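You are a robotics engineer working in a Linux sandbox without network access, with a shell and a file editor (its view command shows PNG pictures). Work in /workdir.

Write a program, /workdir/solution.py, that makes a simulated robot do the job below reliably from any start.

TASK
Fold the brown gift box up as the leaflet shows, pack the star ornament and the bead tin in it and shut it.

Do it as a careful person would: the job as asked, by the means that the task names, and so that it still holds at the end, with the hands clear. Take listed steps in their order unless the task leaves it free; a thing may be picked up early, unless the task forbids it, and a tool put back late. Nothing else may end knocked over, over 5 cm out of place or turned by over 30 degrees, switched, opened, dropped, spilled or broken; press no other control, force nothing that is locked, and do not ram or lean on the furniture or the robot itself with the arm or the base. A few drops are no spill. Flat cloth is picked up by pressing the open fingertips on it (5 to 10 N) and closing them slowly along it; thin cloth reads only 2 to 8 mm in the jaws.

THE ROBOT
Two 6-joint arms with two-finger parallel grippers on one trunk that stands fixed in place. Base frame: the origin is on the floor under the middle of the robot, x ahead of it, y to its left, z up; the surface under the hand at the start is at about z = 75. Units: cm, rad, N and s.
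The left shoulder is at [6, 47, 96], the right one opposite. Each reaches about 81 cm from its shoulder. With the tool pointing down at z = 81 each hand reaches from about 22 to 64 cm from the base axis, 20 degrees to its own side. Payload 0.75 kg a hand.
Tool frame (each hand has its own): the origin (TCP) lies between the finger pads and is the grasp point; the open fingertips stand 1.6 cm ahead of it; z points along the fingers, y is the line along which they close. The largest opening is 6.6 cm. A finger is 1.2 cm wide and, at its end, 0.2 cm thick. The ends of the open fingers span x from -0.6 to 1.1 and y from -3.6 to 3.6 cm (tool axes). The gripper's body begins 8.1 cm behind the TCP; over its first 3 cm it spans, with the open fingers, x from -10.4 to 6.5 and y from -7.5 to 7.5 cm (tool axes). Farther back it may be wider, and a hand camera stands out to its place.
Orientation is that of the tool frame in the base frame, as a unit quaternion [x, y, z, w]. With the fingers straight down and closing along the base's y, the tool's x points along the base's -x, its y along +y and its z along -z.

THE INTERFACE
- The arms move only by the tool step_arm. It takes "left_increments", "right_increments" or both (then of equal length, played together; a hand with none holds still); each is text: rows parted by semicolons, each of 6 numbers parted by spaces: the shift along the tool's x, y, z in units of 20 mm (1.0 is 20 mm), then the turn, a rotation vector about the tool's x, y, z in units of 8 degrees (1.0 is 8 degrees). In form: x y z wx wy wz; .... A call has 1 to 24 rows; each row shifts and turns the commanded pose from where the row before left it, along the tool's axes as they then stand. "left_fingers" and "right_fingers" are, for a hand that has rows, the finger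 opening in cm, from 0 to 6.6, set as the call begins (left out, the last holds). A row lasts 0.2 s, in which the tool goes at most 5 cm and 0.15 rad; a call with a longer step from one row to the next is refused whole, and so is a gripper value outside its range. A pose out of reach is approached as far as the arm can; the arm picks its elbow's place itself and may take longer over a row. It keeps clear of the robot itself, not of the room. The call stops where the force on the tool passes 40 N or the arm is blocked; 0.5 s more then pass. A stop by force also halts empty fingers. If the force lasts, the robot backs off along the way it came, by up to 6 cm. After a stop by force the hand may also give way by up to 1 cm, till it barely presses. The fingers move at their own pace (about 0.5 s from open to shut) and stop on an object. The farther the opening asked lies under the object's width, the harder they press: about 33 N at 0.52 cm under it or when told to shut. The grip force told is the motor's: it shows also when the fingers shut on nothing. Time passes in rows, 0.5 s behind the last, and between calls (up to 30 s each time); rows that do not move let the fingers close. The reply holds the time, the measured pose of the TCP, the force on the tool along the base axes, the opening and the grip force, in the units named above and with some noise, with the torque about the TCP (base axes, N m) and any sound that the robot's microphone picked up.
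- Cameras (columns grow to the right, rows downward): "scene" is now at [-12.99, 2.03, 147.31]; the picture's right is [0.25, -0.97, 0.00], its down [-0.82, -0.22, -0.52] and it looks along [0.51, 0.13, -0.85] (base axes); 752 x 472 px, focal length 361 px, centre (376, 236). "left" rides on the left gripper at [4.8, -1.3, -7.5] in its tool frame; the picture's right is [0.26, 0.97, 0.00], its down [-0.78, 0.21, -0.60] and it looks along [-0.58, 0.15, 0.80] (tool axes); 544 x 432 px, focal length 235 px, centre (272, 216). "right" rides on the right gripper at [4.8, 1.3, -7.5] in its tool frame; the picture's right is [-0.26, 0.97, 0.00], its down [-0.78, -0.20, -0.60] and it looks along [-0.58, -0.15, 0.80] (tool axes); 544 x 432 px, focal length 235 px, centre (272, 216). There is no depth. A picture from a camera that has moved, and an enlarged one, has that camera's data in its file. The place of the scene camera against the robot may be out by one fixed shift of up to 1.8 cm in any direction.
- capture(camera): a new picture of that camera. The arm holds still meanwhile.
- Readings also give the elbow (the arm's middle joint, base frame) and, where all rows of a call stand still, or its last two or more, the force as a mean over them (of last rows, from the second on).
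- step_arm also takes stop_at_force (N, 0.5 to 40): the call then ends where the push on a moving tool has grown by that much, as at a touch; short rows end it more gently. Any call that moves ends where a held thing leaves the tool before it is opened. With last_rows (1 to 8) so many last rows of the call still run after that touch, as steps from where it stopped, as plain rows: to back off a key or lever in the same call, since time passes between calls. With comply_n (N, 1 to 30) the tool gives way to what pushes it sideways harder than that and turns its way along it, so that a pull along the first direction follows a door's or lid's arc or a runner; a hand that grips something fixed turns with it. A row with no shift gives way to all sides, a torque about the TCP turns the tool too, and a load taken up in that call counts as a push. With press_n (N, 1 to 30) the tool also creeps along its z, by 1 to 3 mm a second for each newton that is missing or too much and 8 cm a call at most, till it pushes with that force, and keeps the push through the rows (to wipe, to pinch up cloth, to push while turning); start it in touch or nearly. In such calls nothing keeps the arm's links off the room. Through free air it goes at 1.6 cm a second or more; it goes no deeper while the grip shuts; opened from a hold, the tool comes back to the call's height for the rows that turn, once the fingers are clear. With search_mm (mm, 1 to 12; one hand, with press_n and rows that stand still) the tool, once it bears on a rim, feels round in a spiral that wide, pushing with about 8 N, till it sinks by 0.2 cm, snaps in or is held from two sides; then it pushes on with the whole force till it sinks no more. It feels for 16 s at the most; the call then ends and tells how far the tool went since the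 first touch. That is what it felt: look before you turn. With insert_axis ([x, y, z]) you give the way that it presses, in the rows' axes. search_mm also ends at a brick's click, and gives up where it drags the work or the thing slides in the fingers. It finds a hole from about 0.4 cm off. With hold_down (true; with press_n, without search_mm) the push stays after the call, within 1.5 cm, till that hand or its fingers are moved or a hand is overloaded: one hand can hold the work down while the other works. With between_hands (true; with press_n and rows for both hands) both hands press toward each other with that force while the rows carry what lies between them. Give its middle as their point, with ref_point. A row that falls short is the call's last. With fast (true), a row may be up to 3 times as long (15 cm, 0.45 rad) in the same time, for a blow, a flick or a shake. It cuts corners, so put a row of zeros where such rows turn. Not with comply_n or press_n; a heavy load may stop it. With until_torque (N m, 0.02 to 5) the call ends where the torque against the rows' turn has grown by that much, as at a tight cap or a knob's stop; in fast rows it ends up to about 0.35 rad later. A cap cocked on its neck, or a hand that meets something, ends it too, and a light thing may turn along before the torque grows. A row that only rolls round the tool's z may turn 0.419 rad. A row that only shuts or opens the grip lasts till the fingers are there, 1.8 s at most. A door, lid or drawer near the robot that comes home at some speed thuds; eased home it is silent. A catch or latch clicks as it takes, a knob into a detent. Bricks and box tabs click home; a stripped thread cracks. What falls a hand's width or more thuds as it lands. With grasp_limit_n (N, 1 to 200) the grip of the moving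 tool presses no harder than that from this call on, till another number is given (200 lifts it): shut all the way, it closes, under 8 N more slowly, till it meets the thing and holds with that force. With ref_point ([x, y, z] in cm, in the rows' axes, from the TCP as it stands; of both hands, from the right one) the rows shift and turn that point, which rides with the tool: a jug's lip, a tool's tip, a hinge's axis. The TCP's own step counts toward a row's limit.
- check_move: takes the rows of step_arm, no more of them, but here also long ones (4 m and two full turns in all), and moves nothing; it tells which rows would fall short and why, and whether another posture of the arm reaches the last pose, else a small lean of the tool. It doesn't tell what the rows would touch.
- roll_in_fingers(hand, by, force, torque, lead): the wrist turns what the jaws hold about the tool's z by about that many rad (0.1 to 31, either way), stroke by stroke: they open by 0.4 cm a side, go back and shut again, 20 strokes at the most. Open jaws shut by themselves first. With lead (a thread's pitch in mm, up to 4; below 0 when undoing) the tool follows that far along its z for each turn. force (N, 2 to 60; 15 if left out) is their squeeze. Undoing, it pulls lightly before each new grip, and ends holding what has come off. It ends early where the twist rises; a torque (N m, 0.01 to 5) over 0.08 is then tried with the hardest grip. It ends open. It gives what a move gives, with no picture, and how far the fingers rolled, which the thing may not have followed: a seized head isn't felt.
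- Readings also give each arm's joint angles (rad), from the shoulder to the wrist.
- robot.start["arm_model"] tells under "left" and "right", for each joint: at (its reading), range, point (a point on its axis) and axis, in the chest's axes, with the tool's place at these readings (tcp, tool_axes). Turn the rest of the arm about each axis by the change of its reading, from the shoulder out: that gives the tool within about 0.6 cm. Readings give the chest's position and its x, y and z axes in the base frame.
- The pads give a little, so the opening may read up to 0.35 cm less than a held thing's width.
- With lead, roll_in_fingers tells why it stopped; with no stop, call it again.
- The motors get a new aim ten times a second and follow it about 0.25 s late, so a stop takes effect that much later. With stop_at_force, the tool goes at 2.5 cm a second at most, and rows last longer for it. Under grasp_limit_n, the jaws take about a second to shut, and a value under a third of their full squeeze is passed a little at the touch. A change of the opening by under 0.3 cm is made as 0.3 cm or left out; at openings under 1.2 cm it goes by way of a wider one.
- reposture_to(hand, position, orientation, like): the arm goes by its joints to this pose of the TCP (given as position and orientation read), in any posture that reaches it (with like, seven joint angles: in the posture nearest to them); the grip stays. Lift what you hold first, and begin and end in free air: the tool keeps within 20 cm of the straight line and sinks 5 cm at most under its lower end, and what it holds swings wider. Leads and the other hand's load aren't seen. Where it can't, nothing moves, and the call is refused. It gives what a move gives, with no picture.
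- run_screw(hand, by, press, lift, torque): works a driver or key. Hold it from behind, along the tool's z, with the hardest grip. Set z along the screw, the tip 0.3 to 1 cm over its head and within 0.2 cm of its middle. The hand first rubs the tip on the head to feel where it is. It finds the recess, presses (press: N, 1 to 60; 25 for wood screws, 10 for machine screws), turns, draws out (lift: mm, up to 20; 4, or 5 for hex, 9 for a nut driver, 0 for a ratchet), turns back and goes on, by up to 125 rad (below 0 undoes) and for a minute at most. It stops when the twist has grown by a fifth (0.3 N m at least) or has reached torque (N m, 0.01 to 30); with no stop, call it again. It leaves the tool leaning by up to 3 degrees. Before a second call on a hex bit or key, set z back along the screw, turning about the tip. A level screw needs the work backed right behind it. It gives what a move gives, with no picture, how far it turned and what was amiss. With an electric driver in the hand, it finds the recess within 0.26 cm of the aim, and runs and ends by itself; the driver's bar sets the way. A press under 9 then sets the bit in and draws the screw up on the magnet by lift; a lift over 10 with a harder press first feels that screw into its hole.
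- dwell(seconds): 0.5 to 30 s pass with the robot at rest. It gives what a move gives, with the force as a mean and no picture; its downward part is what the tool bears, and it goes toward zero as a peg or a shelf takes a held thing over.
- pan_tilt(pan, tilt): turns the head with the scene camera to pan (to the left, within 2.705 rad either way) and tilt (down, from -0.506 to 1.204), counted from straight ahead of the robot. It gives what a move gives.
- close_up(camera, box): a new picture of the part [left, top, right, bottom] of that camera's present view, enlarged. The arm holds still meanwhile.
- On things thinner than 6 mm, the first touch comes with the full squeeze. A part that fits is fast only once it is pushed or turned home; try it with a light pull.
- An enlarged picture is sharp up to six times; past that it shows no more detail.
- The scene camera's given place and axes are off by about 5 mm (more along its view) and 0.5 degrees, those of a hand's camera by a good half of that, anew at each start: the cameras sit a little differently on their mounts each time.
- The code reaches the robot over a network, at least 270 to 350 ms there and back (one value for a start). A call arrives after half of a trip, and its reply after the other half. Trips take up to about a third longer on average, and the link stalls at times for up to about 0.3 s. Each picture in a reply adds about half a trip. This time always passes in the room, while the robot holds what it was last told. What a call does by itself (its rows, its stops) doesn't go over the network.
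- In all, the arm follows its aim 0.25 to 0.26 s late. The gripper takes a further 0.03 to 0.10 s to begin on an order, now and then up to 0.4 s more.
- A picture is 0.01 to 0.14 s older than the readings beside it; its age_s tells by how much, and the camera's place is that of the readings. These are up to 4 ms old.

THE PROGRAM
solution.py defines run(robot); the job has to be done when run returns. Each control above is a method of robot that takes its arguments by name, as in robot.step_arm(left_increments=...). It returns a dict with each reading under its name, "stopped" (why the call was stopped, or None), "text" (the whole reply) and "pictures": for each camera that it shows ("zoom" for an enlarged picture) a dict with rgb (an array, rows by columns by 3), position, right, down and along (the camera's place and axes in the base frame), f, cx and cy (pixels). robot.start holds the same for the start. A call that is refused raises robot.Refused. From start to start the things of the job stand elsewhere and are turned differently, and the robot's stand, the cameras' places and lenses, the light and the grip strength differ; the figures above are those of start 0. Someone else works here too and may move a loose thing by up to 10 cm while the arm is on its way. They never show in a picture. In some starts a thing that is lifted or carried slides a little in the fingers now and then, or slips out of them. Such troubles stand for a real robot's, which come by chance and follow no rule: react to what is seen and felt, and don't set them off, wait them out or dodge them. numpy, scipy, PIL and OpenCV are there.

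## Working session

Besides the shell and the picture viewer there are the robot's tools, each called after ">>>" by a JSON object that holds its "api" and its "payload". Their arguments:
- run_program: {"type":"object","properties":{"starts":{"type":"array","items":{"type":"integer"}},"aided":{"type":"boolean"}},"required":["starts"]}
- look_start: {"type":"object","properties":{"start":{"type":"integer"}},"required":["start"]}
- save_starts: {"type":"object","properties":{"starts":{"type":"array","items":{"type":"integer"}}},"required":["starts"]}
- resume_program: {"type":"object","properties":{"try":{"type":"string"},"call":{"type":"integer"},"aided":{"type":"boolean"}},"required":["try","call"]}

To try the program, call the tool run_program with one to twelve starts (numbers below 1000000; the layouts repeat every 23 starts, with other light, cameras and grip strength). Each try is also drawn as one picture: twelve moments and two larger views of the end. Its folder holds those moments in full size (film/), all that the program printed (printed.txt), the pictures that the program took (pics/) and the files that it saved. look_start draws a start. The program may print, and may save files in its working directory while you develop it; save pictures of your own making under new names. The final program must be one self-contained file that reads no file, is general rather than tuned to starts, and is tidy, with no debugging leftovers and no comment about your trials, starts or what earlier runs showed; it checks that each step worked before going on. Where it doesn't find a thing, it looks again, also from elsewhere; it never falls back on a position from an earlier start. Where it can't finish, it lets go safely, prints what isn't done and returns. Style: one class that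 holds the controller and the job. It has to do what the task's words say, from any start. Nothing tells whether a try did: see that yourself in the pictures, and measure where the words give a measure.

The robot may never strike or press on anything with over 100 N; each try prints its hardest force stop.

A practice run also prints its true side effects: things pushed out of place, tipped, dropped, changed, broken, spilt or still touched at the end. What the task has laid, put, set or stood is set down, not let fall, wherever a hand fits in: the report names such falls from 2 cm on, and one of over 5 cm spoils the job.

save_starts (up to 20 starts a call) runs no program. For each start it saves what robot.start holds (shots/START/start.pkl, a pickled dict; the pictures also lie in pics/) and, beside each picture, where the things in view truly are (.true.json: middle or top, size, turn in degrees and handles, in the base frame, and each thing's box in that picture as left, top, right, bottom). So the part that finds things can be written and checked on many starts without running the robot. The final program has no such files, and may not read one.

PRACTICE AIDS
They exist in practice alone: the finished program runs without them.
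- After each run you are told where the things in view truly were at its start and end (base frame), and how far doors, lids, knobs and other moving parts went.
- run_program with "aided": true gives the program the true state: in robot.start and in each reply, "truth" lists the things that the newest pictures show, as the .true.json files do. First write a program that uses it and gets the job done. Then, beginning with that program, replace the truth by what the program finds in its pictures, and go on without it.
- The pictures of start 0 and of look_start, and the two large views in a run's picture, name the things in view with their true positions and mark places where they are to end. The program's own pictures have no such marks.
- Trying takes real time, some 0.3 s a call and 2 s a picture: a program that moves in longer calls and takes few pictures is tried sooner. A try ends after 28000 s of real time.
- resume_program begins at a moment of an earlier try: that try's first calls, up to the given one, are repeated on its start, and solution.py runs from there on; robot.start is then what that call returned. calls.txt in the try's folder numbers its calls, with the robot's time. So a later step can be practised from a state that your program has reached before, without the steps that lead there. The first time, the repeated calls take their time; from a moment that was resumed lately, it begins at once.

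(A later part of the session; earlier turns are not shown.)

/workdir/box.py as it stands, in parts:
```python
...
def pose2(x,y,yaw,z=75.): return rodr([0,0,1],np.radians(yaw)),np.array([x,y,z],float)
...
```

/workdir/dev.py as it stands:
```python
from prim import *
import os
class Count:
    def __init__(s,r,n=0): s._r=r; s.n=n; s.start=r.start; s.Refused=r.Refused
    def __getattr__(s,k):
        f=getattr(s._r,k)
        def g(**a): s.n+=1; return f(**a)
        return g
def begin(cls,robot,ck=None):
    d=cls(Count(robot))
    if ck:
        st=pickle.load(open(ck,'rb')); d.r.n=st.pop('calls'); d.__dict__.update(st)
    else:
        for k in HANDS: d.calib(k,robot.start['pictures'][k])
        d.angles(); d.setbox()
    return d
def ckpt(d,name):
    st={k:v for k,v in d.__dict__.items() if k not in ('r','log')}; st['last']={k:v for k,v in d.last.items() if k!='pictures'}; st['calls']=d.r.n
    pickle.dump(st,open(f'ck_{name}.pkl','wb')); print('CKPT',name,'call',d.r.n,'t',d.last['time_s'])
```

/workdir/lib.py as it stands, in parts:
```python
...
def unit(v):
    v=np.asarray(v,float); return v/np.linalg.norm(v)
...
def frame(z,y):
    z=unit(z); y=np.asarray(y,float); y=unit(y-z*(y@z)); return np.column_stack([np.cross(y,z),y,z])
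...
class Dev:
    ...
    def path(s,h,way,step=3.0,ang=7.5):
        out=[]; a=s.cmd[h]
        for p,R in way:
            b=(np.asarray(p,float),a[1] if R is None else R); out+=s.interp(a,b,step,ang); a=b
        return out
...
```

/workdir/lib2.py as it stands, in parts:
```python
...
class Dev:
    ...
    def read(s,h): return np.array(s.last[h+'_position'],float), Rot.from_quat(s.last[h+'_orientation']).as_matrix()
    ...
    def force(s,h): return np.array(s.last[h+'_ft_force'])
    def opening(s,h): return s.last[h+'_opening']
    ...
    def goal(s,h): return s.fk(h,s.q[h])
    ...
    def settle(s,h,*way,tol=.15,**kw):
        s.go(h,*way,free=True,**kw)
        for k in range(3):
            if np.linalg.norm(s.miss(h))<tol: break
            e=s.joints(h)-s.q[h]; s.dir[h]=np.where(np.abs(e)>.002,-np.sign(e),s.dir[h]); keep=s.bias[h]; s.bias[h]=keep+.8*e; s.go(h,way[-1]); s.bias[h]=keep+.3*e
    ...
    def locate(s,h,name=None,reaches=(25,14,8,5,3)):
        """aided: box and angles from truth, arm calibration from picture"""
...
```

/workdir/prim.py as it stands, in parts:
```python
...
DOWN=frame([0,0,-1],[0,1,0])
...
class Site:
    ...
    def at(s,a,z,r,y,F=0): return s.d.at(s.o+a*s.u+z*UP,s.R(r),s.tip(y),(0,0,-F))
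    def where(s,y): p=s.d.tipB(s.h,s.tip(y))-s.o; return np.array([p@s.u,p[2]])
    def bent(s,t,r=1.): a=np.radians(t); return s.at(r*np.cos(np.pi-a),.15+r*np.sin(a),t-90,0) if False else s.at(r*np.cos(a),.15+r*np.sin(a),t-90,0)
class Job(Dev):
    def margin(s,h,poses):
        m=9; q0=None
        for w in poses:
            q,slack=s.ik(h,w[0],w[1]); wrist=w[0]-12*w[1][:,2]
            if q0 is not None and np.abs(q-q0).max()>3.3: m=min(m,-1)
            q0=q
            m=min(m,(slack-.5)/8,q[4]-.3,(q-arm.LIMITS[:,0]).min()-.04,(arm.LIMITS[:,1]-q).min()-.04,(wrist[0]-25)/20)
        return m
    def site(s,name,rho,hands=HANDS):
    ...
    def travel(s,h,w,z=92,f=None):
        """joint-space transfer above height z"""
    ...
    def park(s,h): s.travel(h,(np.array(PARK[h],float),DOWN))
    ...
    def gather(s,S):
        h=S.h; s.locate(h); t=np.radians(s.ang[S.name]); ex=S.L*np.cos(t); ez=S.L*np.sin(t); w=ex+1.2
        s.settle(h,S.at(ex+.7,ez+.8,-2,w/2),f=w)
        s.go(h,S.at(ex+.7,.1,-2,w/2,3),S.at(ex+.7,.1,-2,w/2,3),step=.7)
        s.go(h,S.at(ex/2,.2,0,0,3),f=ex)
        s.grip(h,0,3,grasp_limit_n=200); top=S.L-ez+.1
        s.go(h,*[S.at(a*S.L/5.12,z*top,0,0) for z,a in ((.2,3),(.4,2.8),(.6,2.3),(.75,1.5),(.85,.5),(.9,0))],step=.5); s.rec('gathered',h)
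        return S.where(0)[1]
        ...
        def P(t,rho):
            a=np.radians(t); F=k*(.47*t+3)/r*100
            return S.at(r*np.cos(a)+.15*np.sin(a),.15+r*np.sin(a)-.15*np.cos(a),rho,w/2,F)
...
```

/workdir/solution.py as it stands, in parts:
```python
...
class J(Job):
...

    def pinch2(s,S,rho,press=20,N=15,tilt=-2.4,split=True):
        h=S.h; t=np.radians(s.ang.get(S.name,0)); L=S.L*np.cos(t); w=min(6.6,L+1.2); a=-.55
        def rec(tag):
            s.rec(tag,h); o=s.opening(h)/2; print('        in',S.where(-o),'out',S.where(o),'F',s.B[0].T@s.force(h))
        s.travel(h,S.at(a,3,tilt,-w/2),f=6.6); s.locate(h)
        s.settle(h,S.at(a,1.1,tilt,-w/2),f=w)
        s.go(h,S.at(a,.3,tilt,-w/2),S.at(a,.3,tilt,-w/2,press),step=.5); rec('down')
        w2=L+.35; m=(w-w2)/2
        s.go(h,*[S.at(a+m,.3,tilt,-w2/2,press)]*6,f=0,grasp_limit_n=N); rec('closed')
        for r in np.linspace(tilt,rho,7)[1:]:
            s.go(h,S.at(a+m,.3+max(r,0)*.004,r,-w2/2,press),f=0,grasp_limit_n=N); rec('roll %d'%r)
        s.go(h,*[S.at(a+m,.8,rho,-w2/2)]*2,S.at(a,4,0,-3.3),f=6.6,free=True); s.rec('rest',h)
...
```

>>> {"api": "run_program", "payload": {"starts": [0], "aided": true}}

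```text
start 0: the program ran to its end; ended at 76 s after 49 calls; force stops 0; side effects: none; picture: runs/027_start0/film.png
truly, at the start (base frame, cm): brown gift box middle [42.7, -3.7, 75.1], turned 168.0 degrees; star ornament middle [35.1, 19.8, 76.4], turned -58.0 degrees; brown gift box inside top [42.7, -3.9, 75.3], turned 168.0 degrees; bead tin middle [43.7, 23.2, 76.4], turned -68.0 degrees; brown gift box right back ear middle [30.6, -12.1, 75.1], turned to 0.0 degrees (shut 90.0, open 0.0); ornament board middle [39.5, 21.5, 75.3], turned -68.0 degrees; brown gift box right side middle [32.7, -1.6, 75.1], turned to -0.0 degrees (shut 90.0, open 0.0); brown gift box right front ear middle [35.0, 8.9, 75.1], turned to -0.0 degrees (shut 90.0, open 0.0); brown gift box back wall middle [40.5, -14.2, 75.1], turned to -0.0 degrees (shut 90.0, open 0.0); brown gift box inner wall middle [46.1, 12.4, 75.1], turned to 0.0 degrees (shut 90.0, open 0.0); brown gift box right lid wing middle [29.4, -22.6, 75.1], turned to 0.0 degrees (shut 90.0, open 0.0); brown gift box wall top middle [45.5, 9.6, 75.1], turned to -0.0 degrees (shut 90.0, open 0.0); brown gift box front wall middle [44.9, 6.8, 75.1], turned to -0.0 degrees (shut 90.0, open 0.0); folded yellow t-shirt middle [40.0, 41.5, 78.1], turned -89.0 degrees; brown gift box lid middle [38.4, -24.2, 75.1], turned to 0.0 degrees (shut 90.0, open 0.0); folded red t-shirt middle [41.0, 41.9, 76.0], turned -91.0 degrees
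truly, at the end (base frame, cm): brown gift box middle [41.6, -4.5, 75.2], turned 164.0 degrees; star ornament middle [35.1, 19.8, 76.4], turned -58.0 degrees; brown gift box inside top [41.6, -4.7, 75.3], turned 164.0 degrees; bead tin middle [43.7, 23.2, 76.4], turned -68.0 degrees; brown gift box left lid wing middle [44.7, -27.5, 75.2], turned to -0.6 degrees (shut 90.0, open 0.0); brown gift box lid middle [36.0, -24.7, 75.2], turned to -0.1 degrees (shut 90.0, open 0.0); orange beaker middle [49.0, -41.0, 77.3], turned 90.0 degrees; brown gift box left back ear middle [48.5, -17.5, 75.9], turned to 0.0 degrees (shut 90.0, open 0.0); paint dabber middle [39.1, -40.1, 78.9], turned 87.0 degrees; brown gift box lid flap middle [33.4, -34.0, 75.2], turned to 0.6 degrees (shut 90.0, open 0.0); brown gift box back wall middle [38.7, -14.8, 75.2], turned to 0.0 degrees (shut 90.0, open 0.0); brown gift box right lid wing middle [27.1, -22.5, 75.2], turned to 0.1 degrees (shut 90.0, open 0.0); brown gift box left side middle [51.3, -7.2, 75.9], turned to 17.2 degrees (shut 90.0, open 0.0); brown gift box right back ear middle [28.9, -12.0, 75.2], turned to -0.0 degrees (shut 90.0, open 0.0); brown gift box right side middle [31.8, -1.8, 75.2], turned to 0.0 degrees (shut 90.0, open 0.0); folded yellow t-shirt middle [40.0, 41.5, 78.1], turned -89.0 degrees
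truly, parts that move: brown gift box right back ear turns from 90 (shut) to 0 (open) degrees: 0 at the start, 0 to 0.1 on the way, -0 at the end; brown gift box right side turns from 90 (shut) to 0 (open) degrees: -0 at the start, -0 to -0 on the way, 0 at the end; brown gift box right front ear turns from 90 (shut) to 0 (open) degrees: -0 at the start, -0 to -0 on the way, -0 at the end; brown gift box back wall turns from 90 (shut) to 0 (open) degrees: -0 at the start, -0.1 to 0.2 on the way, 0 at the end; brown gift box inner wall turns from 90 (shut) to 0 (open) degrees: 0 at the start, 0 to 0 on the way, -0 at the end; brown gift box right lid wing turns from 90 (shut) to 0 (open) degrees: 0 at the start, 0 to 0.1 on the way, 0.1 at the end; brown gift box wall top turns from 90 (shut) to 0 (open) degrees: -0 at the start, -0 to -0 on the way, -0 at the end; brown gift box front wall turns from 90 (shut) to 0 (open) degrees: -0 at the start, -0 to 0.2 on the way, 0.1 at the end
closed box [43.0, -3.7, 75.1] 168.0 0 {} op 5.73 16.0 miss [-0.19 -0.14 -0.3 ]
        in [-0.73  0.03] out [ 4.99 -0.24] F [-0.16 -3.1  18.8 ]
roll 5 box [42.9, -3.7, 75.1] 168.0 0 {'sideL': 8.3} op 4.68 16.2 miss [-0.12 -0.27 -0.29]
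        in [0.24 0.08] out [4.91 0.48] F [ 4.71  4.78 13.7 ]
roll 12 box [42.8, -3.8, 75.1] 168.0 0 {'sideL': 15.1} op 4.68 15.8 miss [-0.06 -0.3  -0.33]
        in [0.26 0.12] out [4.84 1.08] F [ 5.75  6.64 12.3 ]
roll 19 box [42.7, -3.9, 75.1] 167.0 0 {'sideL': 22.1} op 4.68 16.2 miss [-0.1  -0.34 -0.3 ]
        in [0.31 0.23] out [4.73 1.75] F [ 6.18  6.15 13.2 ]
roll 27 box [42.5, -4.0, 75.1] 166.0 0 {'sideL': 28.8} op 4.68 16.1 miss [-0.18 -0.4  -0.36]
        in [0.29 0.26] out [4.49 2.32] F [ 5.68  7.39 11.9 ]
roll 34 box [42.3, -4.2, 75.1] 165.0 0 {'sideL': 35.9} op 4.64 15.0 miss [-0.13 -0.36 -0.39]
        in [0.3  0.31] out [4.18 2.85] F [ 5.3   6.49 10.8 ]
roll 42 box [42.1, -4.3, 75.1] 164.0 0 {'sideL': 43.2} op 4.6 13.6 miss [-0.16 -0.27 -0.4 ]
        in [0.27 0.38] out [3.76 3.38] F [ 5.41  5.82 12.4 ]
rest box [41.6, -4.3, 75.1] 164.0 0 {'sideL': 17.2} op 6.59 0.1 miss [ 0.07 -0.12  0.16]
wingL site right 0.0 0 -1 margin 0.37
down box [41.6, -4.3, 75.2] 164.0 0 {'sideL': 17.2} op 5.62 0.0 miss [-0.19  0.   -0.18]
        in [-0.73  0.14] out [ 4.88 -0.14] F [-0.07 -0.12 15.6 ]
closed box [41.6, -4.3, 75.2] 164.0 0 {'sideL': 17.2} op 5.15 12.3 miss [-0.36 -0.01 -0.21]
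        in [-0.67  0.13] out [ 4.48 -0.15] F [ 0.88  1.29 18.2 ]
roll 5 box [41.5, -4.2, 75.2] 163.0 0 {'sideL': 17.2} op 3.47 0.0 miss [-0.57 -0.12 -0.28]
        in [0.47 0.11] out [3.93 0.38] F [ 2.49  2.12 13.4 ]
roll 12 box [41.8, -4.4, 75.2] 164.0 0 {'sideL': 17.2} op 0.0 26.1 miss [-1.17 -0.03 -0.71]
        in [0.31 0.15] out [0.31 0.15] F [2.25 4.49 8.4 ]
roll 19 box [41.9, -4.6, 75.2] 165.0 0 {'sideL': 17.2} op 0.0 26.2 miss [-1.5  -0.14 -0.99]
        in [0.1  0.19] out [0.1  0.19] F [-2.4   2.77  7.4 ]
roll 27 box [42.1, -5.0, 75.2] 165.0 0 {'sideL': 17.2} op 0.0 26.0 miss [-1.48 -0.33 -1.29]
        in [0.23 0.2 ] out [0.23 0.2 ] F [-0.21  2.33  3.8 ]
roll 34 box [42.2, -5.3, 75.2] 165.0 0 {'sideL': 17.2} op 0.0 25.5 miss [-1.37 -0.69 -1.51]
        in [0.31 0.27] out [0.31 0.27] F [0.55 0.66 1.6 ]
roll 42 box [42.2, -5.4, 75.2] 165.0 0 {'sideL': 17.2} op 0.0 26.1 miss [-1.51 -0.61 -1.8 ]
        in [0.12 0.25] out [0.12 0.25] F [-0.12  0.07  2.  ]
rest box [41.6, -4.5, 75.2] 164.0 0 {'sideL': 17.2} op 6.59 0.0 miss [0.04 0.01 0.07]
```

```bash
cd /workdir; python - <<'E'
s=open('solution.py').read()
s=s[:s.index('    def pinch2')]+'''
    def pinch2(s,S,rho,press=20,N=10,tilt=-2.,first=7,a=-.8):
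        h=S.h; t=np.radians(s.ang.get(S.name,0)); L=S.L*np.cos(t); w=min(6.6,L+.55-a); a=L+.55-w
        def rec(tag):
            s.rec(tag,h); o=s.opening(h)/2; print('        in',S.where(-o),'out',S.where(o),'F',s.B[0].T@s.force(h))
        s.travel(h,S.at(a,3,tilt,-w/2),f=6.6); s.locate(h)
        s.settle(h,S.at(a,1.1,tilt,-w/2),f=w)
        s.go(h,S.at(a,.3,tilt,-w/2),S.at(a,.3,tilt,-w/2,first),step=.5)
        w2=w-.6
        s.go(h,*[S.at(a,.3,tilt,-w2/2,first)]*5,f=0,grasp_limit_n=4); rec('closed')
        s.go(h,S.at(a,.3,tilt,-w2/2,press),f=0,grasp_limit_n=4)
        s.go(h,*[S.at(a,.3,tilt,-w2/2,press)]*2,*[S.at(a,.3+max(r,0)*.004,r,-w2/2,press) for r in np.linspace(tilt,rho,8)[1:]],f=0,grasp_limit_n=N); rec('rolled')
        s.go(h,*[S.at(a,.8,rho,-w2/2)]*2,S.at(a,4,0,-3.3),f=6.6,free=True); s.rec('rest',h)
def run(robot):
    d=begin(J,robot)
    d.park('left')
    d.travel('right',d.at([0,-8,10],DOWN,[0,0,0])); d.locate('right')
    d.travel('right',d.at([0,-12,8],rot([0,0,1],70)@rot([1,0,0],20)@DOWN,[0,0,0])); d.locate('right')
    for name in ('sideL','wingL','flap'):
        S=d.site(name,40,['right']); d.pinch2(S,38)
    d.park('right')
    d.travel('left',d.at([0,12,10],DOWN,[0,0,0])); d.locate('left')
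    d.travel('left',d.at([-3,14,8],rot([0,0,1],-70)@rot([1,0,0],-20)@DOWN,[0,0,0])); d.locate('left')
    for name in ('inner',):
        S=d.site(name,35,['left']); d.pinch2(S,35)
'''
open('solution.py','w').write(s)
E
python tools/mock.py 0 2>&1 | tail -12 | cut -c1-200
```

```text
        in [ 1.88 -0.27] out [ 1.88 -0.27] F [-0.18  0.37  0.2 ]
        in [ 0.33 -0.2 ] out [ 0.33 -0.2 ] F [-0.18  0.37  0.2 ]
wingL site right 0.0 0 -1 margin 0.24
        in [1.39 0.02] out [1.39 0.02] F [-0.18  0.37  0.2 ]
        in [-0.43 -0.38] out [-0.43 -0.38] F [-0.18  0.37  0.2 ]
flap site right 0.0 0 -1 margin 0.24
        in [1.49 0.14] out [1.49 0.14] F [-0.18  0.37  0.2 ]
        in [0.87 0.61] out [0.87 0.61] F [-0.18  0.37  0.2 ]
inner site left -0.6 -20 1 margin 0.10
        in [ 2.26 -0.24] out [ 2.26 -0.24] F [ 0.18  1.06 -1.3 ]
        in [ 2.02 -1.1 ] out [ 2.02 -1.1 ] F [ 0.18  1.06 -1.3 ]
time 103.44999999999999
```

>>> {"api": "run_program", "payload": {"starts": [0], "aided": true}}

```text
start 0: the program ran to its end; ended at 109 s after 59 calls; force stops 0; side effects: none; picture: runs/028_start0/film.png
truly, at the start (base frame, cm): brown gift box middle [42.7, -3.7, 75.1], turned 168.0 degrees; star ornament middle [35.1, 19.8, 76.4], turned -58.0 degrees; brown gift box inside top [42.7, -3.9, 75.3], turned 168.0 degrees; bead tin middle [43.7, 23.2, 76.4], turned -68.0 degrees; brown gift box right back ear middle [30.6, -12.1, 75.1], turned to 0.0 degrees (shut 90.0, open 0.0); ornament board middle [39.5, 21.5, 75.3], turned -68.0 degrees; brown gift box right side middle [32.7, -1.6, 75.1], turned to -0.0 degrees (shut 90.0, open 0.0); brown gift box right front ear middle [35.0, 8.9, 75.1], turned to -0.0 degrees (shut 90.0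, open 0.0); brown gift box back wall middle [40.5, -14.2, 75.1], turned to -0.0 degrees (shut 90.0, open 0.0); brown gift box inner wall middle [46.1, 12.4, 75.1], turned to 0.0 degrees (shut 90.0, open 0.0); brown gift box right lid wing middle [29.4, -22.6, 75.1], turned to 0.0 degrees (shut 90.0, open 0.0); brown gift box wall top middle [45.5, 9.6, 75.1], turned to -0.0 degrees (shut 90.0, open 0.0); brown gift box front wall middle [44.9, 6.8, 75.1], turned to -0.0 degrees (shut 90.0, open 0.0); folded yellow t-shirt middle [40.0, 41.5, 78.1], turned -89.0 degrees; brown gift box lid middle [38.4, -24.2, 75.1], turned to 0.0 degrees (shut 90.0, open 0.0); folded red t-shirt middle [41.0, 41.9, 76.0], turned -91.0 degrees
truly, at the end (base frame, cm): brown gift box middle [42.6, -1.7, 75.2], turned 160.0 degrees; star ornament middle [35.2, 20.4, 76.4], turned -56.0 degrees; brown gift box inside top [42.6, -1.8, 75.3], turned 160.0 degrees; bead tin middle [43.7, 23.9, 76.4], turned -67.0 degrees; brown gift box inner wall middle [48.3, 13.7, 75.6], turned to 7.5 degrees (shut 90.0, open 0.0); brown gift box wall top middle [47.4, 11.1, 75.2], turned to 3.0 degrees (shut 90.0, open 0.0); brown gift box front wall middle [46.4, 8.4, 75.2], turned to -0.4 degrees (shut 90.0, open 0.0); brown gift box left front ear middle [55.9, 4.9, 75.5], turned to -0.1 degrees (shut 90.0, open 0.0); ornament board middle [39.6, 22.5, 75.3], turned -66.0 degrees; brown gift box right front ear middle [36.8, 12.0, 75.2], turned to 0.1 degrees (shut 90.0, open 0.0); brown gift box left side middle [52.2, -5.2, 75.5], turned to 6.7 degrees (shut 90.0, open 0.0); brown gift box right side middle [33.0, 1.9, 75.2], turned to 0.5 degrees (shut 90.0, open 0.0); folded yellow t-shirt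 middle [40.0, 41.5, 78.1], turned -89.0 degrees; brown gift box back wall middle [38.9, -11.7, 75.2], turned to -0.0 degrees (shut 90.0, open 0.0); folded red t-shirt middle [41.0, 41.9, 76.0], turned -91.0 degrees; brown gift box left back ear middle [48.4, -15.2, 75.5], turned to -0.0 degrees (shut 90.0, open 0.0)
truly, parts that move: brown gift box right back ear turns from 90 (shut) to 0 (open) degrees: 0 at the start, 0 to 0 on the way, 0 at the end; brown gift box right side turns from 90 (shut) to 0 (open) degrees: -0 at the start, -0 to 0.5 on the way, 0.5 at the end; brown gift box right front ear turns from 90 (shut) to 0 (open) degrees: -0 at the start, -0 to 0.1 on the way, 0.1 at the end; brown gift box back wall turns from 90 (shut) to 0 (open) degrees: -0 at the start, -0 to 0.2 on the way, -0 at the end; brown gift box inner wall turns from 90 (shut) to 0 (open) degrees: 0 at the start, -0.3 to 26 on the way, 7.5 at the end; brown gift box right lid wing turns from 90 (shut) to 0 (open) degrees: 0 at the start, 0 to 0.1 on the way, 0.1 at the end; brown gift box wall top turns from 90 (shut) to 0 (open) degrees: -0 at the start, -0 to 14.9 on the way, 3 at the end; brown gift box front wall turns from 90 (shut) to 0 (open) degrees: -0 at the start, -0.4 to 0.2 on the way, -0.4 at the end
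 box [42.7, -3.7, 75.1] 168.0 0 {}
sideL site right 6.0 5 -1 margin 0.14
closed box [42.8, -3.7, 75.1] 168.0 0 {} op 5.5 2.2 miss [ 0.24 -0.35 -0.22]
        in [-0.48  0.08] out [ 5.02 -0.12] F [-1.57 -3.2   2.6 ]
rolled box [42.7, -4.2, 75.1] 167.0 0 {'sideL': 7.8} op 0.0 26.3 miss [-1.25 -1.19 -2.05]
        in [0.36 0.21] out [0.36 0.21] F [0.46 0.21 2.3 ]
rest box [41.4, -3.9, 75.1] 167.0 0 {'sideL': 6.4} op 6.59 0.1 miss [ 0.31 -0.09  0.04]
wingL site right 0.0 0 -1 margin 0.26
closed box [41.1, -3.6, 75.2] 166.0 0 {'sideL': 6.4} op 3.94 4.3 miss [-0.22 -0.04 -0.25]
        in [0.35 0.04] out [ 4.28 -0.12] F [ 1.38 -0.58  6.1 ]
rolled box [41.0, -3.9, 75.2] 164.0 0 {'sideL': 6.5} op 1.68 0.1 miss [-1.13 -0.53 -1.36]
        in [0.22 0.19] out [1.59 1.17] F [0.92 1.51 9.1 ]
rest box [40.5, -3.2, 75.2] 161.0 0 {'sideL': 6.6} op 6.59 0.1 miss [-0.03  0.03  0.05]
flap site right 0.0 0 -1 margin 0.16
closed box [41.1, -2.1, 75.1] 161.0 0 {'sideL': 6.6} op 2.38 0.2 miss [-0.36 -0.29 -0.07]
        in [2.   0.18] out [4.38 0.11] F [-0.06 -0.76 -0.1 ]
rolled box [42.1, -1.2, 75.2] 160.0 0 {'sideL': 6.7} op 0.0 25.9 miss [ 0.05 -0.19 -0.81]
        in [2.51 1.15] out [2.51 1.15] F [-1.4  -3.17  1.6 ]
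rest box [43.0, -0.5, 75.1] 159.0 0 {'sideL': 6.7} op 6.59 0.0 miss [ 0.   -0.09  0.13]
inner site left 0.0 -10 1 margin 0.11
closed box [43.0, -0.4, 75.1] 159.0 0 {'sideL': 6.7} op 5.93 4.7 miss [-0.11  0.1  -0.23]
        in [-0.7   0.07] out [ 5.23 -0.13] F [1.59 1.15 8.2 ]
rolled box [43.0, -0.4, 75.2] 159.0 0 {'inner': 26.0, 'top': 13.8, 'sideL': 6.7} op 5.3 7.1 miss [ 0.04  0.11 -0.35]
        in [-0.35  0.29] out [4.   3.32] F [-3.53  3.89 21.1 ]
rest box [42.6, -1.7, 75.2] 160.0 0 {'inner': 7.5, 'top': 3.0, 'sideL': 6.7} op 6.59 0.0 miss [ 0.06  0.09 -0.06]
```

```bash
cd /workdir; python - <<'E'
s=open('solution.py').read()
i=s.index('    def pinch2'); j=s.index('def run')
s=s[:i]+'''    def pinch2(s,S,rho,press=20,N=11,tilt=-2.2,a=-.8):
        h=S.h; t=np.radians(s.ang.get(S.name,0)); L=S.L*np.cos(t); w=min(6.6,L+.5-a); a=L+.5-w
        def rec(tag):
            s.rec(tag,h); o=s.opening(h)/2; print('        in',S.where(-o),'out',S.where(o),'F',s.B[0].T@s.force(h))
        s.travel(h,S.at(a,3,tilt,-w/2),f=6.6); s.locate(h)
        s.settle(h,S.at(a,1.1,tilt,-w/2),f=w)
        s.go(h,S.at(a,.3,tilt,-w/2),S.at(a,.3,tilt,-w/2,press),step=.5)
        w2=w-.55; P=lambda r,F=press:S.at(a,.3+max(r,0)*.004,r,-w2/2,F)
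        s.go(h,*[P(r) for r in np.linspace(tilt,3,14)],f=0,grasp_limit_n=6); rec('closed')
        s.go(h,*[P(r) for r in np.linspace(3,rho,8)],f=0,grasp_limit_n=N); rec('rolled')
        s.go(h,P(15),f=0,grasp_limit_n=6)
        s.go(h,P(15),P(15,0),S.at(a,2,10,-w2/2),S.at(a,4,0,-w2/2),f=min(6.6,s.opening(h)+.6),free=True); s.rec('rest',h)
'''+s[j:]
s=s.replace("'sideL','wingL','flap'","'sideL','wingL','flap','wingR'")
open('solution.py','w').write(s)
E
python tools/mock.py 0 2>&1 | tail -3 | cut -c1-200
```

```text
        in [ 2.99 -1.9 ] out [ 2.99 -1.9 ] F [ 0.18  1.06 -1.3 ]
        in [ 2.02 -1.1 ] out [ 2.02 -1.1 ] F [ 0.18  1.06 -1.3 ]
time 131.95
```

>>> {"api": "run_program", "payload": {"starts": [0], "aided": true}}

```text
start 0: the program ran to its end; ended at 140 s after 72 calls; force stops 1, the hardest at 40 N; side effects: none; picture: runs/029_start0/film.png
truly, at the start (base frame, cm): brown gift box middle [42.7, -3.7, 75.1], turned 168.0 degrees; star ornament middle [35.1, 19.8, 76.4], turned -58.0 degrees; brown gift box inside top [42.7, -3.9, 75.3], turned 168.0 degrees; bead tin middle [43.7, 23.2, 76.4], turned -68.0 degrees; brown gift box right back ear middle [30.6, -12.1, 75.1], turned to 0.0 degrees (shut 90.0, open 0.0); ornament board middle [39.5, 21.5, 75.3], turned -68.0 degrees; brown gift box right side middle [32.7, -1.6, 75.1], turned to -0.0 degrees (shut 90.0, open 0.0); brown gift box right front ear middle [35.0, 8.9, 75.1], turned to -0.0 degrees (shut 90.0, open 0.0); brown gift box back wall middle [40.5, -14.2, 75.1], turned to -0.0 degrees (shut 90.0, open 0.0); brown gift box inner wall middle [46.1, 12.4, 75.1], turned to 0.0 degrees (shut 90.0, open 0.0); brown gift box right lid wing middle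 [29.4, -22.6, 75.1], turned to 0.0 degrees (shut 90.0, open 0.0); brown gift box wall top middle [45.5, 9.6, 75.1], turned to -0.0 degrees (shut 90.0, open 0.0); brown gift box front wall middle [44.9, 6.8, 75.1], turned to -0.0 degrees (shut 90.0, open 0.0); folded yellow t-shirt middle [40.0, 41.5, 78.1], turned -89.0 degrees; brown gift box lid middle [38.4, -24.2, 75.1], turned to 0.0 degrees (shut 90.0, open 0.0); folded red t-shirt middle [41.0, 41.9, 76.0], turned -91.0 degrees
truly, at the end (base frame, cm): brown gift box middle [44.2, -5.0, 75.2], turned 165.0 degrees; star ornament middle [35.1, 19.8, 76.4], turned -58.0 degrees; brown gift box inside top [44.2, -5.2, 75.3], turned 165.0 degrees; bead tin middle [43.7, 23.2, 76.4], turned -68.0 degrees; brown gift box inner wall middle [48.5, 10.8, 75.7], turned to 10.7 degrees (shut 90.0, open 0.0); brown gift box wall top middle [47.8, 8.1, 75.2], turned to 1.4 degrees (shut 90.0, open 0.0); brown gift box front wall middle [47.0, 5.3, 75.2], turned to -0.2 degrees (shut 90.0, open 0.0); brown gift box right front ear middle [37.2, 8.0, 75.2], turned to 0.1 degrees (shut 90.0, open 0.0); brown gift box left front ear middle [56.8, 2.7, 75.5], turned to -0.0 degrees (shut 90.0, open 0.0); ornament board middle [39.5, 21.5, 75.3], turned -68.0 degrees; brown gift box right side middle [34.3, -2.4, 75.2], turned to 0.0 degrees (shut 90.0, open 0.0); brown gift box left side middle [54.0, -7.7, 75.5], turned to 7.9 degrees (shut 90.0, open 0.0); brown gift box back wall middle [41.4, -15.4, 75.1], turned to 0.0 degrees (shut 90.0, open 0.0); brown gift box right back ear middle [31.6, -12.7, 75.2], turned to 0.1 degrees (shut 90.0, open 0.0); brown gift box left back ear middle [51.2, -18.0, 75.5], turned to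 0.1 degrees (shut 90.0, open 0.0); folded yellow t-shirt middle [40.0, 41.5, 78.1], turned -89.0 degrees
truly, parts that move: brown gift box right back ear turns from 90 (shut) to 0 (open) degrees: 0 at the start, 0 to 0.1 on the way, 0.1 at the end; brown gift box right side turns from 90 (shut) to 0 (open) degrees: -0 at the start, -0 to 0.1 on the way, 0 at the end; brown gift box right front ear turns from 90 (shut) to 0 (open) degrees: -0 at the start, -0 to 0.1 on the way, 0.1 at the end; brown gift box back wall turns from 90 (shut) to 0 (open) degrees: -0 at the start, -0.1 to 0.2 on the way, 0 at the end; brown gift box inner wall turns from 90 (shut) to 0 (open) degrees: 0 at the start, 0 to 28 on the way, 10.7 at the end; brown gift box right lid wing turns from 90 (shut) to 0 (open) degrees: 0 at the start, 0 to 5.7 on the way, 2.6 at the end; brown gift box wall top turns from 90 (shut) to 0 (open) degrees: -0 at the start, -0 to 14.1 on the way, 1.4 at the end; brown gift box front wall turns from 90 (shut) to 0 (open) degrees: -0 at the start, -0.3 to 0.2 on the way, -0.2 at the end
t [4.99 0.32] F [ 6.45  6.69 12.2 ]
rolled box [42.6, -4.0, 75.1] 167.0 0 {'sideL': 7.8} op 3.35 0.1 miss [-0.98 -0.46 -1.03]
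        in [-0.66  0.22] out [2.04 2.21] F [1.42 3.2  7.8 ]
TEXT ['stopped in row 4 (right hand): the force on the tool passed its limit at 40 N (the readings are from after the stop); the commanded pose is now the measured one']
rest box [43.6, -4.3, 75.1] 167.0 0 {'sideL': 7.9} op 0.59 0.0 miss [ 0.16 -0.37  0.14]
wingL site right 0.0 0 -1 margin 0.24
closed box [43.6, -4.3, 75.2] 167.0 0 {'wingL': 7.6, 'sideL': 7.9} op 5.42 5.3 miss [-0.2  -0.13 -0.24]
        in [-1.12  0.08] out [4.3  0.35] F [ 7.31  4.36 12.5 ]
rolled box [43.8, -4.4, 75.2] 167.0 0 {'wingL': 3.3, 'sideL': 7.9} op 2.96 0.1 miss [-0.96 -0.04 -0.97]
        in [-1.13  0.18] out [1.24 1.95] F [-4.95 -1.24 20.2 ]
rest box [44.6, -4.8, 75.2] 168.0 0 {'wingL': 3.3, 'sideL': 7.9} op 0.59 0.0 miss [-0.2  -0.11 -0.23]
flap site right 0.0 0 -1 margin 0.29
closed box [44.6, -4.9, 75.2] 168.0 0 {'flap': 6.5, 'wingL': 3.3, 'sideL': 7.9} op 4.88 3.8 miss [-0.11 -0.02 -0.15]
        in [-0.87  0.17] out [4.01 0.42] F [-0.33 -0.38 12.4 ]
rolled box [44.6, -4.8, 75.2] 168.0 0 {'flap': 41.7, 'wingL': 3.3, 'sideL': 7.9} op 4.06 5.3 miss [-0.1  -0.15 -0.38]
        in [-0.21  0.32] out [2.97 2.84] F [-4.06 -4.95 14.1 ]
rest box [44.7, -4.5, 75.1] 168.0 0 {'flap': 14.9, 'wingL': 3.3, 'sideL': 7.9} op 4.56 0.0 miss [-0.09 -0.16 -0.03]
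wingR site right 0.0 0 1 margin 0.23
closed box [44.7, -4.5, 75.2] 168.0 0 {'wingR': 5.7, 'flap': 15.0, 'wingL': 3.3, 'sideL': 7.9} op 4.91 7.4 miss [-0.05 -0.35 -0.15]
        in [-0.62  0.18] out [4.28 0.44] F [-1.41 -1.53 13.7 ]
rolled box [44.3, -4.7, 75.2] 167.0 0 {'wingR': 3.1, 'flap': 15.0, 'wingL': 3.3, 'sideL': 7.9} op 1.21 0.1 miss [ 0.21 -0.75 -1.23]
        in [-0.18  0.47] out [0.78 1.21] F [-1.39 -0.63  1.3 ]
rest box [44.1, -5.0, 75.2] 165.0 0 {'wingR': 2.6, 'flap': 15.0, 'wingL': 3.3, 'sideL': 7.9} op 0.74 0.0 miss [ 0.01 -0.27  0.13]
inner site left -0.6 -25 1 margin 0.11
closed box [44.2, -4.6, 75.2] 165.0 0 {'inner': 2.4, 'top': 3.1, 'sideL': 7.9} op 5.89 6.5 miss [-0.2   0.44 -0.27]
        in [-0.69  0.07] out [5.19 0.34] F [-1.5  2.5 18.3]
rolled box [44.2, -4.7, 75.2] 165.0 0 {'inner': 28.0, 'top': 11.8, 'sideL': 7.9} op 5.26 7.8 miss [-0.12  0.2  -0.39]
        in [-0.15  0.28] out [4.15 3.3 ] F [-5.75  4.46 24.1 ]
rest box [44.2, -5.0, 75.2] 165.0 0 {'inner': 10.7, 'top': 1.4, 'sideL': 7.9} op 5.77 0.1 miss [-0.    0.06 -0.2 ]
```

```bash
cd /workdir; python - <<'E'
s=open('solution.py').read()
s=s.replace("N=11,tilt=-2.2,a=-.8","N=15,tilt=-2.2,a=-.5")
s=s.replace("np.linspace(tilt,3,14)],f=0,grasp_limit_n=6); rec('closed')","np.linspace(tilt,1.5,10)],f=0,grasp_limit_n=6)")
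s=s.replace("        s.go(h,*[P(r) for r in np.linspace(3,rho,8)],f=0,grasp_limit_n=N); rec('rolled')\n        s.go(h,P(15),f=0,grasp_limit_n=6)\n        s.go(h,P(15),P(15,0),S.at(a,2,10,-w2/2),S.at(a,4,0,-w2/2),f=min(6.6,s.opening(h)+.6),free=True); s.rec('rest',h)",
"""        print('caught',s.opening(h),s.last[h+'_grasp_force'])
        s.go(h,P(2),P(3),P(4),*[P(r) for r in np.linspace(4,rho,7)[1:]],f=0,grasp_limit_n=N); rec('rolled')
        w=min(6.6,max(s.opening(h)+.7,w)); s.go(h,S.at(a,.6,rho,-w/2),S.at(a,1.5,rho-8,-w/2),S.at(a,4,0,-w/2),f=w,free=True); s.rec('rest',h)""")
open('solution.py','w').write(s)
E
python tools/mock.py 0 2>&1 | tail -1 | cut -c1-200
```

```text
time 123.89999999999996
```

>>> {"api": "run_program", "payload": {"starts": [0], "aided": true}}

```text
start 0: the program ran to its end; ended at 130 s after 66 calls; force stops 0; side effects: none; picture: runs/030_start0/film.png
truly, at the start (base frame, cm): brown gift box middle [42.7, -3.7, 75.1], turned 168.0 degrees; star ornament middle [35.1, 19.8, 76.4], turned -58.0 degrees; brown gift box inside top [42.7, -3.9, 75.3], turned 168.0 degrees; bead tin middle [43.7, 23.2, 76.4], turned -68.0 degrees; brown gift box right back ear middle [30.6, -12.1, 75.1], turned to 0.0 degrees (shut 90.0, open 0.0); ornament board middle [39.5, 21.5, 75.3], turned -68.0 degrees; brown gift box right side middle [32.7, -1.6, 75.1], turned to -0.0 degrees (shut 90.0, open 0.0); brown gift box right front ear middle [35.0, 8.9, 75.1], turned to -0.0 degrees (shut 90.0, open 0.0); brown gift box back wall middle [40.5, -14.2, 75.1], turned to -0.0 degrees (shut 90.0, open 0.0); brown gift box inner wall middle [46.1, 12.4, 75.1], turned to 0.0 degrees (shut 90.0, open 0.0); brown gift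 box right lid wing middle [29.4, -22.6, 75.1], turned to 0.0 degrees (shut 90.0, open 0.0); brown gift box wall top middle [45.5, 9.6, 75.1], turned to -0.0 degrees (shut 90.0, open 0.0); brown gift box front wall middle [44.9, 6.8, 75.1], turned to -0.0 degrees (shut 90.0, open 0.0); folded yellow t-shirt middle [40.0, 41.5, 78.1], turned -89.0 degrees; brown gift box lid middle [38.4, -24.2, 75.1], turned to 0.0 degrees (shut 90.0, open 0.0); folded red t-shirt middle [41.0, 41.9, 76.0], turned -91.0 degrees
truly, at the end (base frame, cm): brown gift box middle [43.1, -3.5, 75.2], turned 166.0 degrees; star ornament middle [35.1, 19.8, 76.4], turned -58.0 degrees; brown gift box inside top [43.0, -3.7, 75.3], turned 166.0 degrees; bead tin middle [43.7, 23.2, 76.4], turned -68.0 degrees; brown gift box inner wall middle [47.0, 12.5, 75.7], turned to 10.5 degrees (shut 90.0, open 0.0); brown gift box wall top middle [46.3, 9.7, 75.2], turned to 0.8 degrees (shut 90.0, open 0.0); brown gift box front wall middle [45.6, 6.9, 75.2], turned to -0.1 degrees (shut 90.0, open 0.0); brown gift box left front ear middle [55.5, 4.5, 75.2], turned to 0.3 degrees (shut 90.0, open 0.0); brown gift box right front ear middle [35.7, 9.4, 75.2], turned to 0.1 degrees (shut 90.0, open 0.0); ornament board middle [39.5, 21.5, 75.3], turned -68.0 degrees; brown gift box left side middle [53.0, -5.9, 75.2], turned to 0.2 degrees (shut 90.0, open 0.0); brown gift box right side middle [33.2, -1.1, 75.2], turned to 0.2 degrees (shut 90.0, open 0.0); brown gift box back wall middle [40.6, -13.9, 75.1], turned to 0.0 degrees (shut 90.0, open 0.0); brown gift box left back ear middle [50.5, -16.3, 75.2], turned to 0.3 degrees (shut 90.0, open 0.0); brown gift box right back ear middle [30.7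, -11.5, 75.2], turned to 0.1 degrees (shut 90.0, open 0.0); folded yellow t-shirt middle [40.0, 41.5, 78.1], turned -89.0 degrees
truly, parts that move: brown gift box right back ear turns from 90 (shut) to 0 (open) degrees: 0 at the start, 0 to 0.1 on the way, 0.1 at the end; brown gift box right side turns from 90 (shut) to 0 (open) degrees: -0 at the start, -0 to 0.2 on the way, 0.2 at the end; brown gift box right front ear turns from 90 (shut) to 0 (open) degrees: -0 at the start, -0 to 0.1 on the way, 0.1 at the end; brown gift box back wall turns from 90 (shut) to 0 (open) degrees: -0 at the start, -0.1 to 0.2 on the way, 0 at the end; brown gift box inner wall turns from 90 (shut) to 0 (open) degrees: 0 at the start, 0 to 31.9 on the way, 10.5 at the end; brown gift box right lid wing turns from 90 (shut) to 0 (open) degrees: 0 at the start, 0 to 9.2 on the way, 8.5 at the end; brown gift box wall top turns from 90 (shut) to 0 (open) degrees: -0 at the start, -0 to 8.3 on the way, 0.8 at the end; brown gift box front wall turns from 90 (shut) to 0 (open) degrees: -0 at the start, -0.3 to 0.2 on the way, -0.1 at the end
 box [42.7, -3.7, 75.1] 168.0 0 {}
sideL site right 6.0 5 -1 margin 0.14
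caught 5.3 5.4
rolled box [42.8, -4.1, 75.1] 167.0 0 {} op 1.87 0.0 miss [-1.08 -0.59 -1.43]
        in [-0.21  0.19] out [1.3  1.28] F [0.95 2.99 8.8 ]
rest box [42.3, -4.0, 75.1] 166.0 0 {} op 6.12 0.2 miss [ 0.18 -0.22  0.14]
wingL site right 0.0 0 -1 margin 0.27
caught 4.8 7.9
rolled box [42.6, -4.3, 75.2] 166.0 0 {} op 0.2 0.0 miss [-1.19  0.   -1.66]
        in [-0.22  0.23] out [-0.06  0.34] F [-0.53  1.72  8.6 ]
rest box [42.3, -4.2, 75.2] 166.0 0 {} op 5.42 0.0 miss [0.14 0.15 0.13]
flap site right 0.0 0 -1 margin 0.23
caught 4.76 7.1
rolled box [42.4, -4.1, 75.2] 166.0 0 {'flap': 40.5} op 3.98 14.4 miss [-0.08  0.   -0.37]
        in [-0.14  0.27] out [2.99 2.72] F [-5.   -4.34 21.5 ]
rest box [42.6, -3.7, 75.2] 166.0 0 {'flap': 15.6} op 5.19 0.0 miss [-0.04  0.26 -0.17]
wingR site right 1.25 0 1 margin 0.11
caught 4.72 4.7
rolled box [42.3, -3.9, 75.2] 166.0 0 {'wingR': 9.2, 'flap': 15.6} op 2.73 0.0 miss [ 0.05 -0.43 -0.91]
        in [0.05 0.23] out [2.21 1.9 ] F [-1.02  0.78 10.  ]
rest box [43.1, -3.5, 75.2] 166.0 0 {'wingR': 8.5, 'flap': 15.6} op 5.46 0.0 miss [ 0.12 -0.1  -0.1 ]
inner site left 0.0 -20 1 margin 0.11
caught 5.5 6.8
rolled box [43.1, -3.3, 75.2] 166.0 0 {'inner': 31.9, 'top': 8.1} op 5.11 13.0 miss [-0.18  0.43 -0.4 ]
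        in [-0.01  0.25] out [4.2  3.15] F [-7.78  4.76 25.1 ]
rest box [43.1, -3.5, 75.2] 166.0 0 {'inner': 10.5} op 6.32 0.1 miss [ 0.04  0.15 -0.08]
```

```bash
cd /workdir
cat > job.py <<'E'
from dev import *
class J(Job):
    def carry(s,h,x,y,yaw,lift=.3):
        p,R=s.goal(h); A,a=s.B; N,n=BX.pose2(x,y,yaw); Q=N@A.T
        s.go(h,(p+UP*lift,R),(Q@(p-a)+n+UP*lift,Q@R),(Q@(p-a)+n,Q@R),step=1.5,turn=4); s.B=N,n
    def pinch(s,S,rho,press=20,tilt=-2.2,a=-.5):
        h=S.h; t=np.radians(s.ang.get(S.name,0)); L=S.L*np.cos(t); w=min(6.6,L+.5-a); a=L+.5-w
        s.travel(h,S.at(a,3+S.L*np.sin(t),tilt,-w/2),f=6.6); s.locate(h)
        s.settle(h,S.at(a,1.1+S.L*np.sin(t),tilt,-w/2),f=w)
        s.go(h,S.at(a,.3,tilt,-w/2),S.at(a,.3,tilt,-w/2,press),step=.5)
        w2=w-.55; P=lambda r,F=press:S.at(a,.3+max(r,0)*.004,r,-w2/2,F)
        s.go(h,*[P(r) for r in np.r_[np.linspace(tilt,2,9),np.linspace(3,22,9),np.linspace(22,rho,6)[1:]]],f=0,grasp_limit_n=8 if t<.04 else 11); s.rec('rolled',h)
        w=min(6.6,max(s.opening(h)+.7,w)); s.go(h,S.at(a,.6,rho,-w/2),S.at(a,1.5,rho-8,-w/2),S.at(a,4,0,-w/2),f=w,free=True); s.rec('rest',h)
    def fold(s,name,hands,top,n,pose):
        for k in range(5):
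            S=s.site(name,45,hands); h=S.h
            s.pinch(S,40)
            if s.ang[name]>13: break
        r=s.gather(S)-.15; print('r',r)
        if pose: s.carry(h,*pose)
        for k in range(n): s.go(h,*[S.bent(x,r) for x in np.r_[np.linspace(90,top,6),np.linspace(top,90,6)]])
        s.rec('bent',h)
        if pose: s.carry(h,*pose)
        s.go(h,S.at(.5,r,0,0),S.at(.6,8,0,0),f=3,free=True); s.rec('rest',h)
    def ear(s,name,h,e1,r=3.5,press=12,tilt=6):
        gx=1 if name[-1]=='L' else -1; gy=1 if name[0]=='f' else -1
        side=np.radians(s.ang['side'+name[-1]]); H=np.array([gx*(7.65+4*np.cos(side)),gy*7.82,0]); U=np.array([0,gy,0.]); V=np.array([-gx,0,0.])
        E=lambda e:H+r*(U*np.cos(np.radians(e))+V*np.sin(np.radians(e)))
        A=E(s.ang[name]-16); T=E(e1); c=unit(T-A); P=A+6.6*c; w=max(1.2,np.linalg.norm(P-T)+.5)
        best=None
        for g in (1,-1):
            R=rot(np.cross(UP,c),tilt)@frame([0,0,-1],g*c)
            pose=lambda z,o,F=0,R=R,g=g:s.at(P+UP*z,R,[.38,g*o/2,1.6],(0,0,-F))
            m=s.margin(h,[pose(.3,6.6),pose(7,6.6),pose(.3,w)]); q=s.ik(h,*pose(.3,6.6)[:2])[0]
            if best is None or min(m,.2)-.05*abs(q[5])>best[0]: best=min(m,.2)-.05*abs(q[5]),pose,m
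        pose=best[1]; print(name,'A',A,'P',P,'w',w,'margin',best[2])
        s.travel(h,pose(7,6.6),f=6.6,z=86); s.locate(h)
        s.settle(h,pose(1.2,6.6)); s.go(h,pose(.3,6.6),pose(.3,6.6,press),step=.6); s.rec('down',h)
        s.go(h,pose(.3,6.6,press),pose(.3,w,press),f=w,step=1,wait=1); s.rec('shut',h)
        s.go(h,pose(.3,6.6,press),f=6.6,step=1.5)
        s.go(h,pose(.6,6.6),pose(7,6.6),free=True); s.rec('rest',h)
E
cat > solution.py <<'E'
import sys; sys.path.insert(0,'/workdir')
from job import *
def run(robot):
    d=begin(J,robot)
    d.park('left')
    d.travel('right',d.at([0,-8,10],DOWN,[0,0,0])); d.locate('right')
    d.travel('right',d.at([0,-12,8],rot([0,0,1],70)@rot([1,0,0],20)@DOWN,[0,0,0])); d.locate('right')
    d.fold('sideL',['right'],135,3,(37,-7,-5))
    d.fold('sideR',['right'],135,3,(37,-7,-5))
    ckpt(d,'sides')
    for name in ('bearR','bearL'):
        for e1 in (90,135,145): d.ear(name,'right',e1)
    ckpt(d,'bears')
E
sed -i 's/s.ang.update({k:(14 if tag==.rest. else 90) for k in lib2.BX.PANELS})/s.ang.update({k:(14 if tag=="rest" else 90) for k in lib2.BX.PANELS})/' tools/mock.py; python tools/mock.py 0 2>&1 | tail -12 | cut -c1-200
```

```text
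r 4.662204100889843
sideR site right 0.0 0 1 margin 0.05
r 3.5836094924750115
CKPT sides call 48 t 0.0
bearR A [-11.65 -11.32   0.  ] P [-6.91 -6.73  0.  ] w 2.0646213976294403 margin 0.14244328809600953
bearR A [-11.65 -11.32   0.  ] P [-9.02 -5.27  0.  ] w 1.2 margin 0.10000596108240849
bearR A [-11.65 -11.32   0.  ] P [-9.56 -5.06  0.  ] w 1.2 margin 0.0821507944760679
bearL A [ 11.65 -11.32   0.  ] P [ 6.91 -6.73  0.  ] w 2.0646213976294403 margin 0.4159030822603597
bearL A [ 11.65 -11.32   0.  ] P [ 9.02 -5.27  0.  ] w 1.2 margin 0.3168721319214996
bearL A [ 11.65 -11.32   0.  ] P [ 9.56 -5.06  0.  ] w 1.2 margin 0.2947830337848348
CKPT bears call 103 t 0.0
time 199.80000000000015
```

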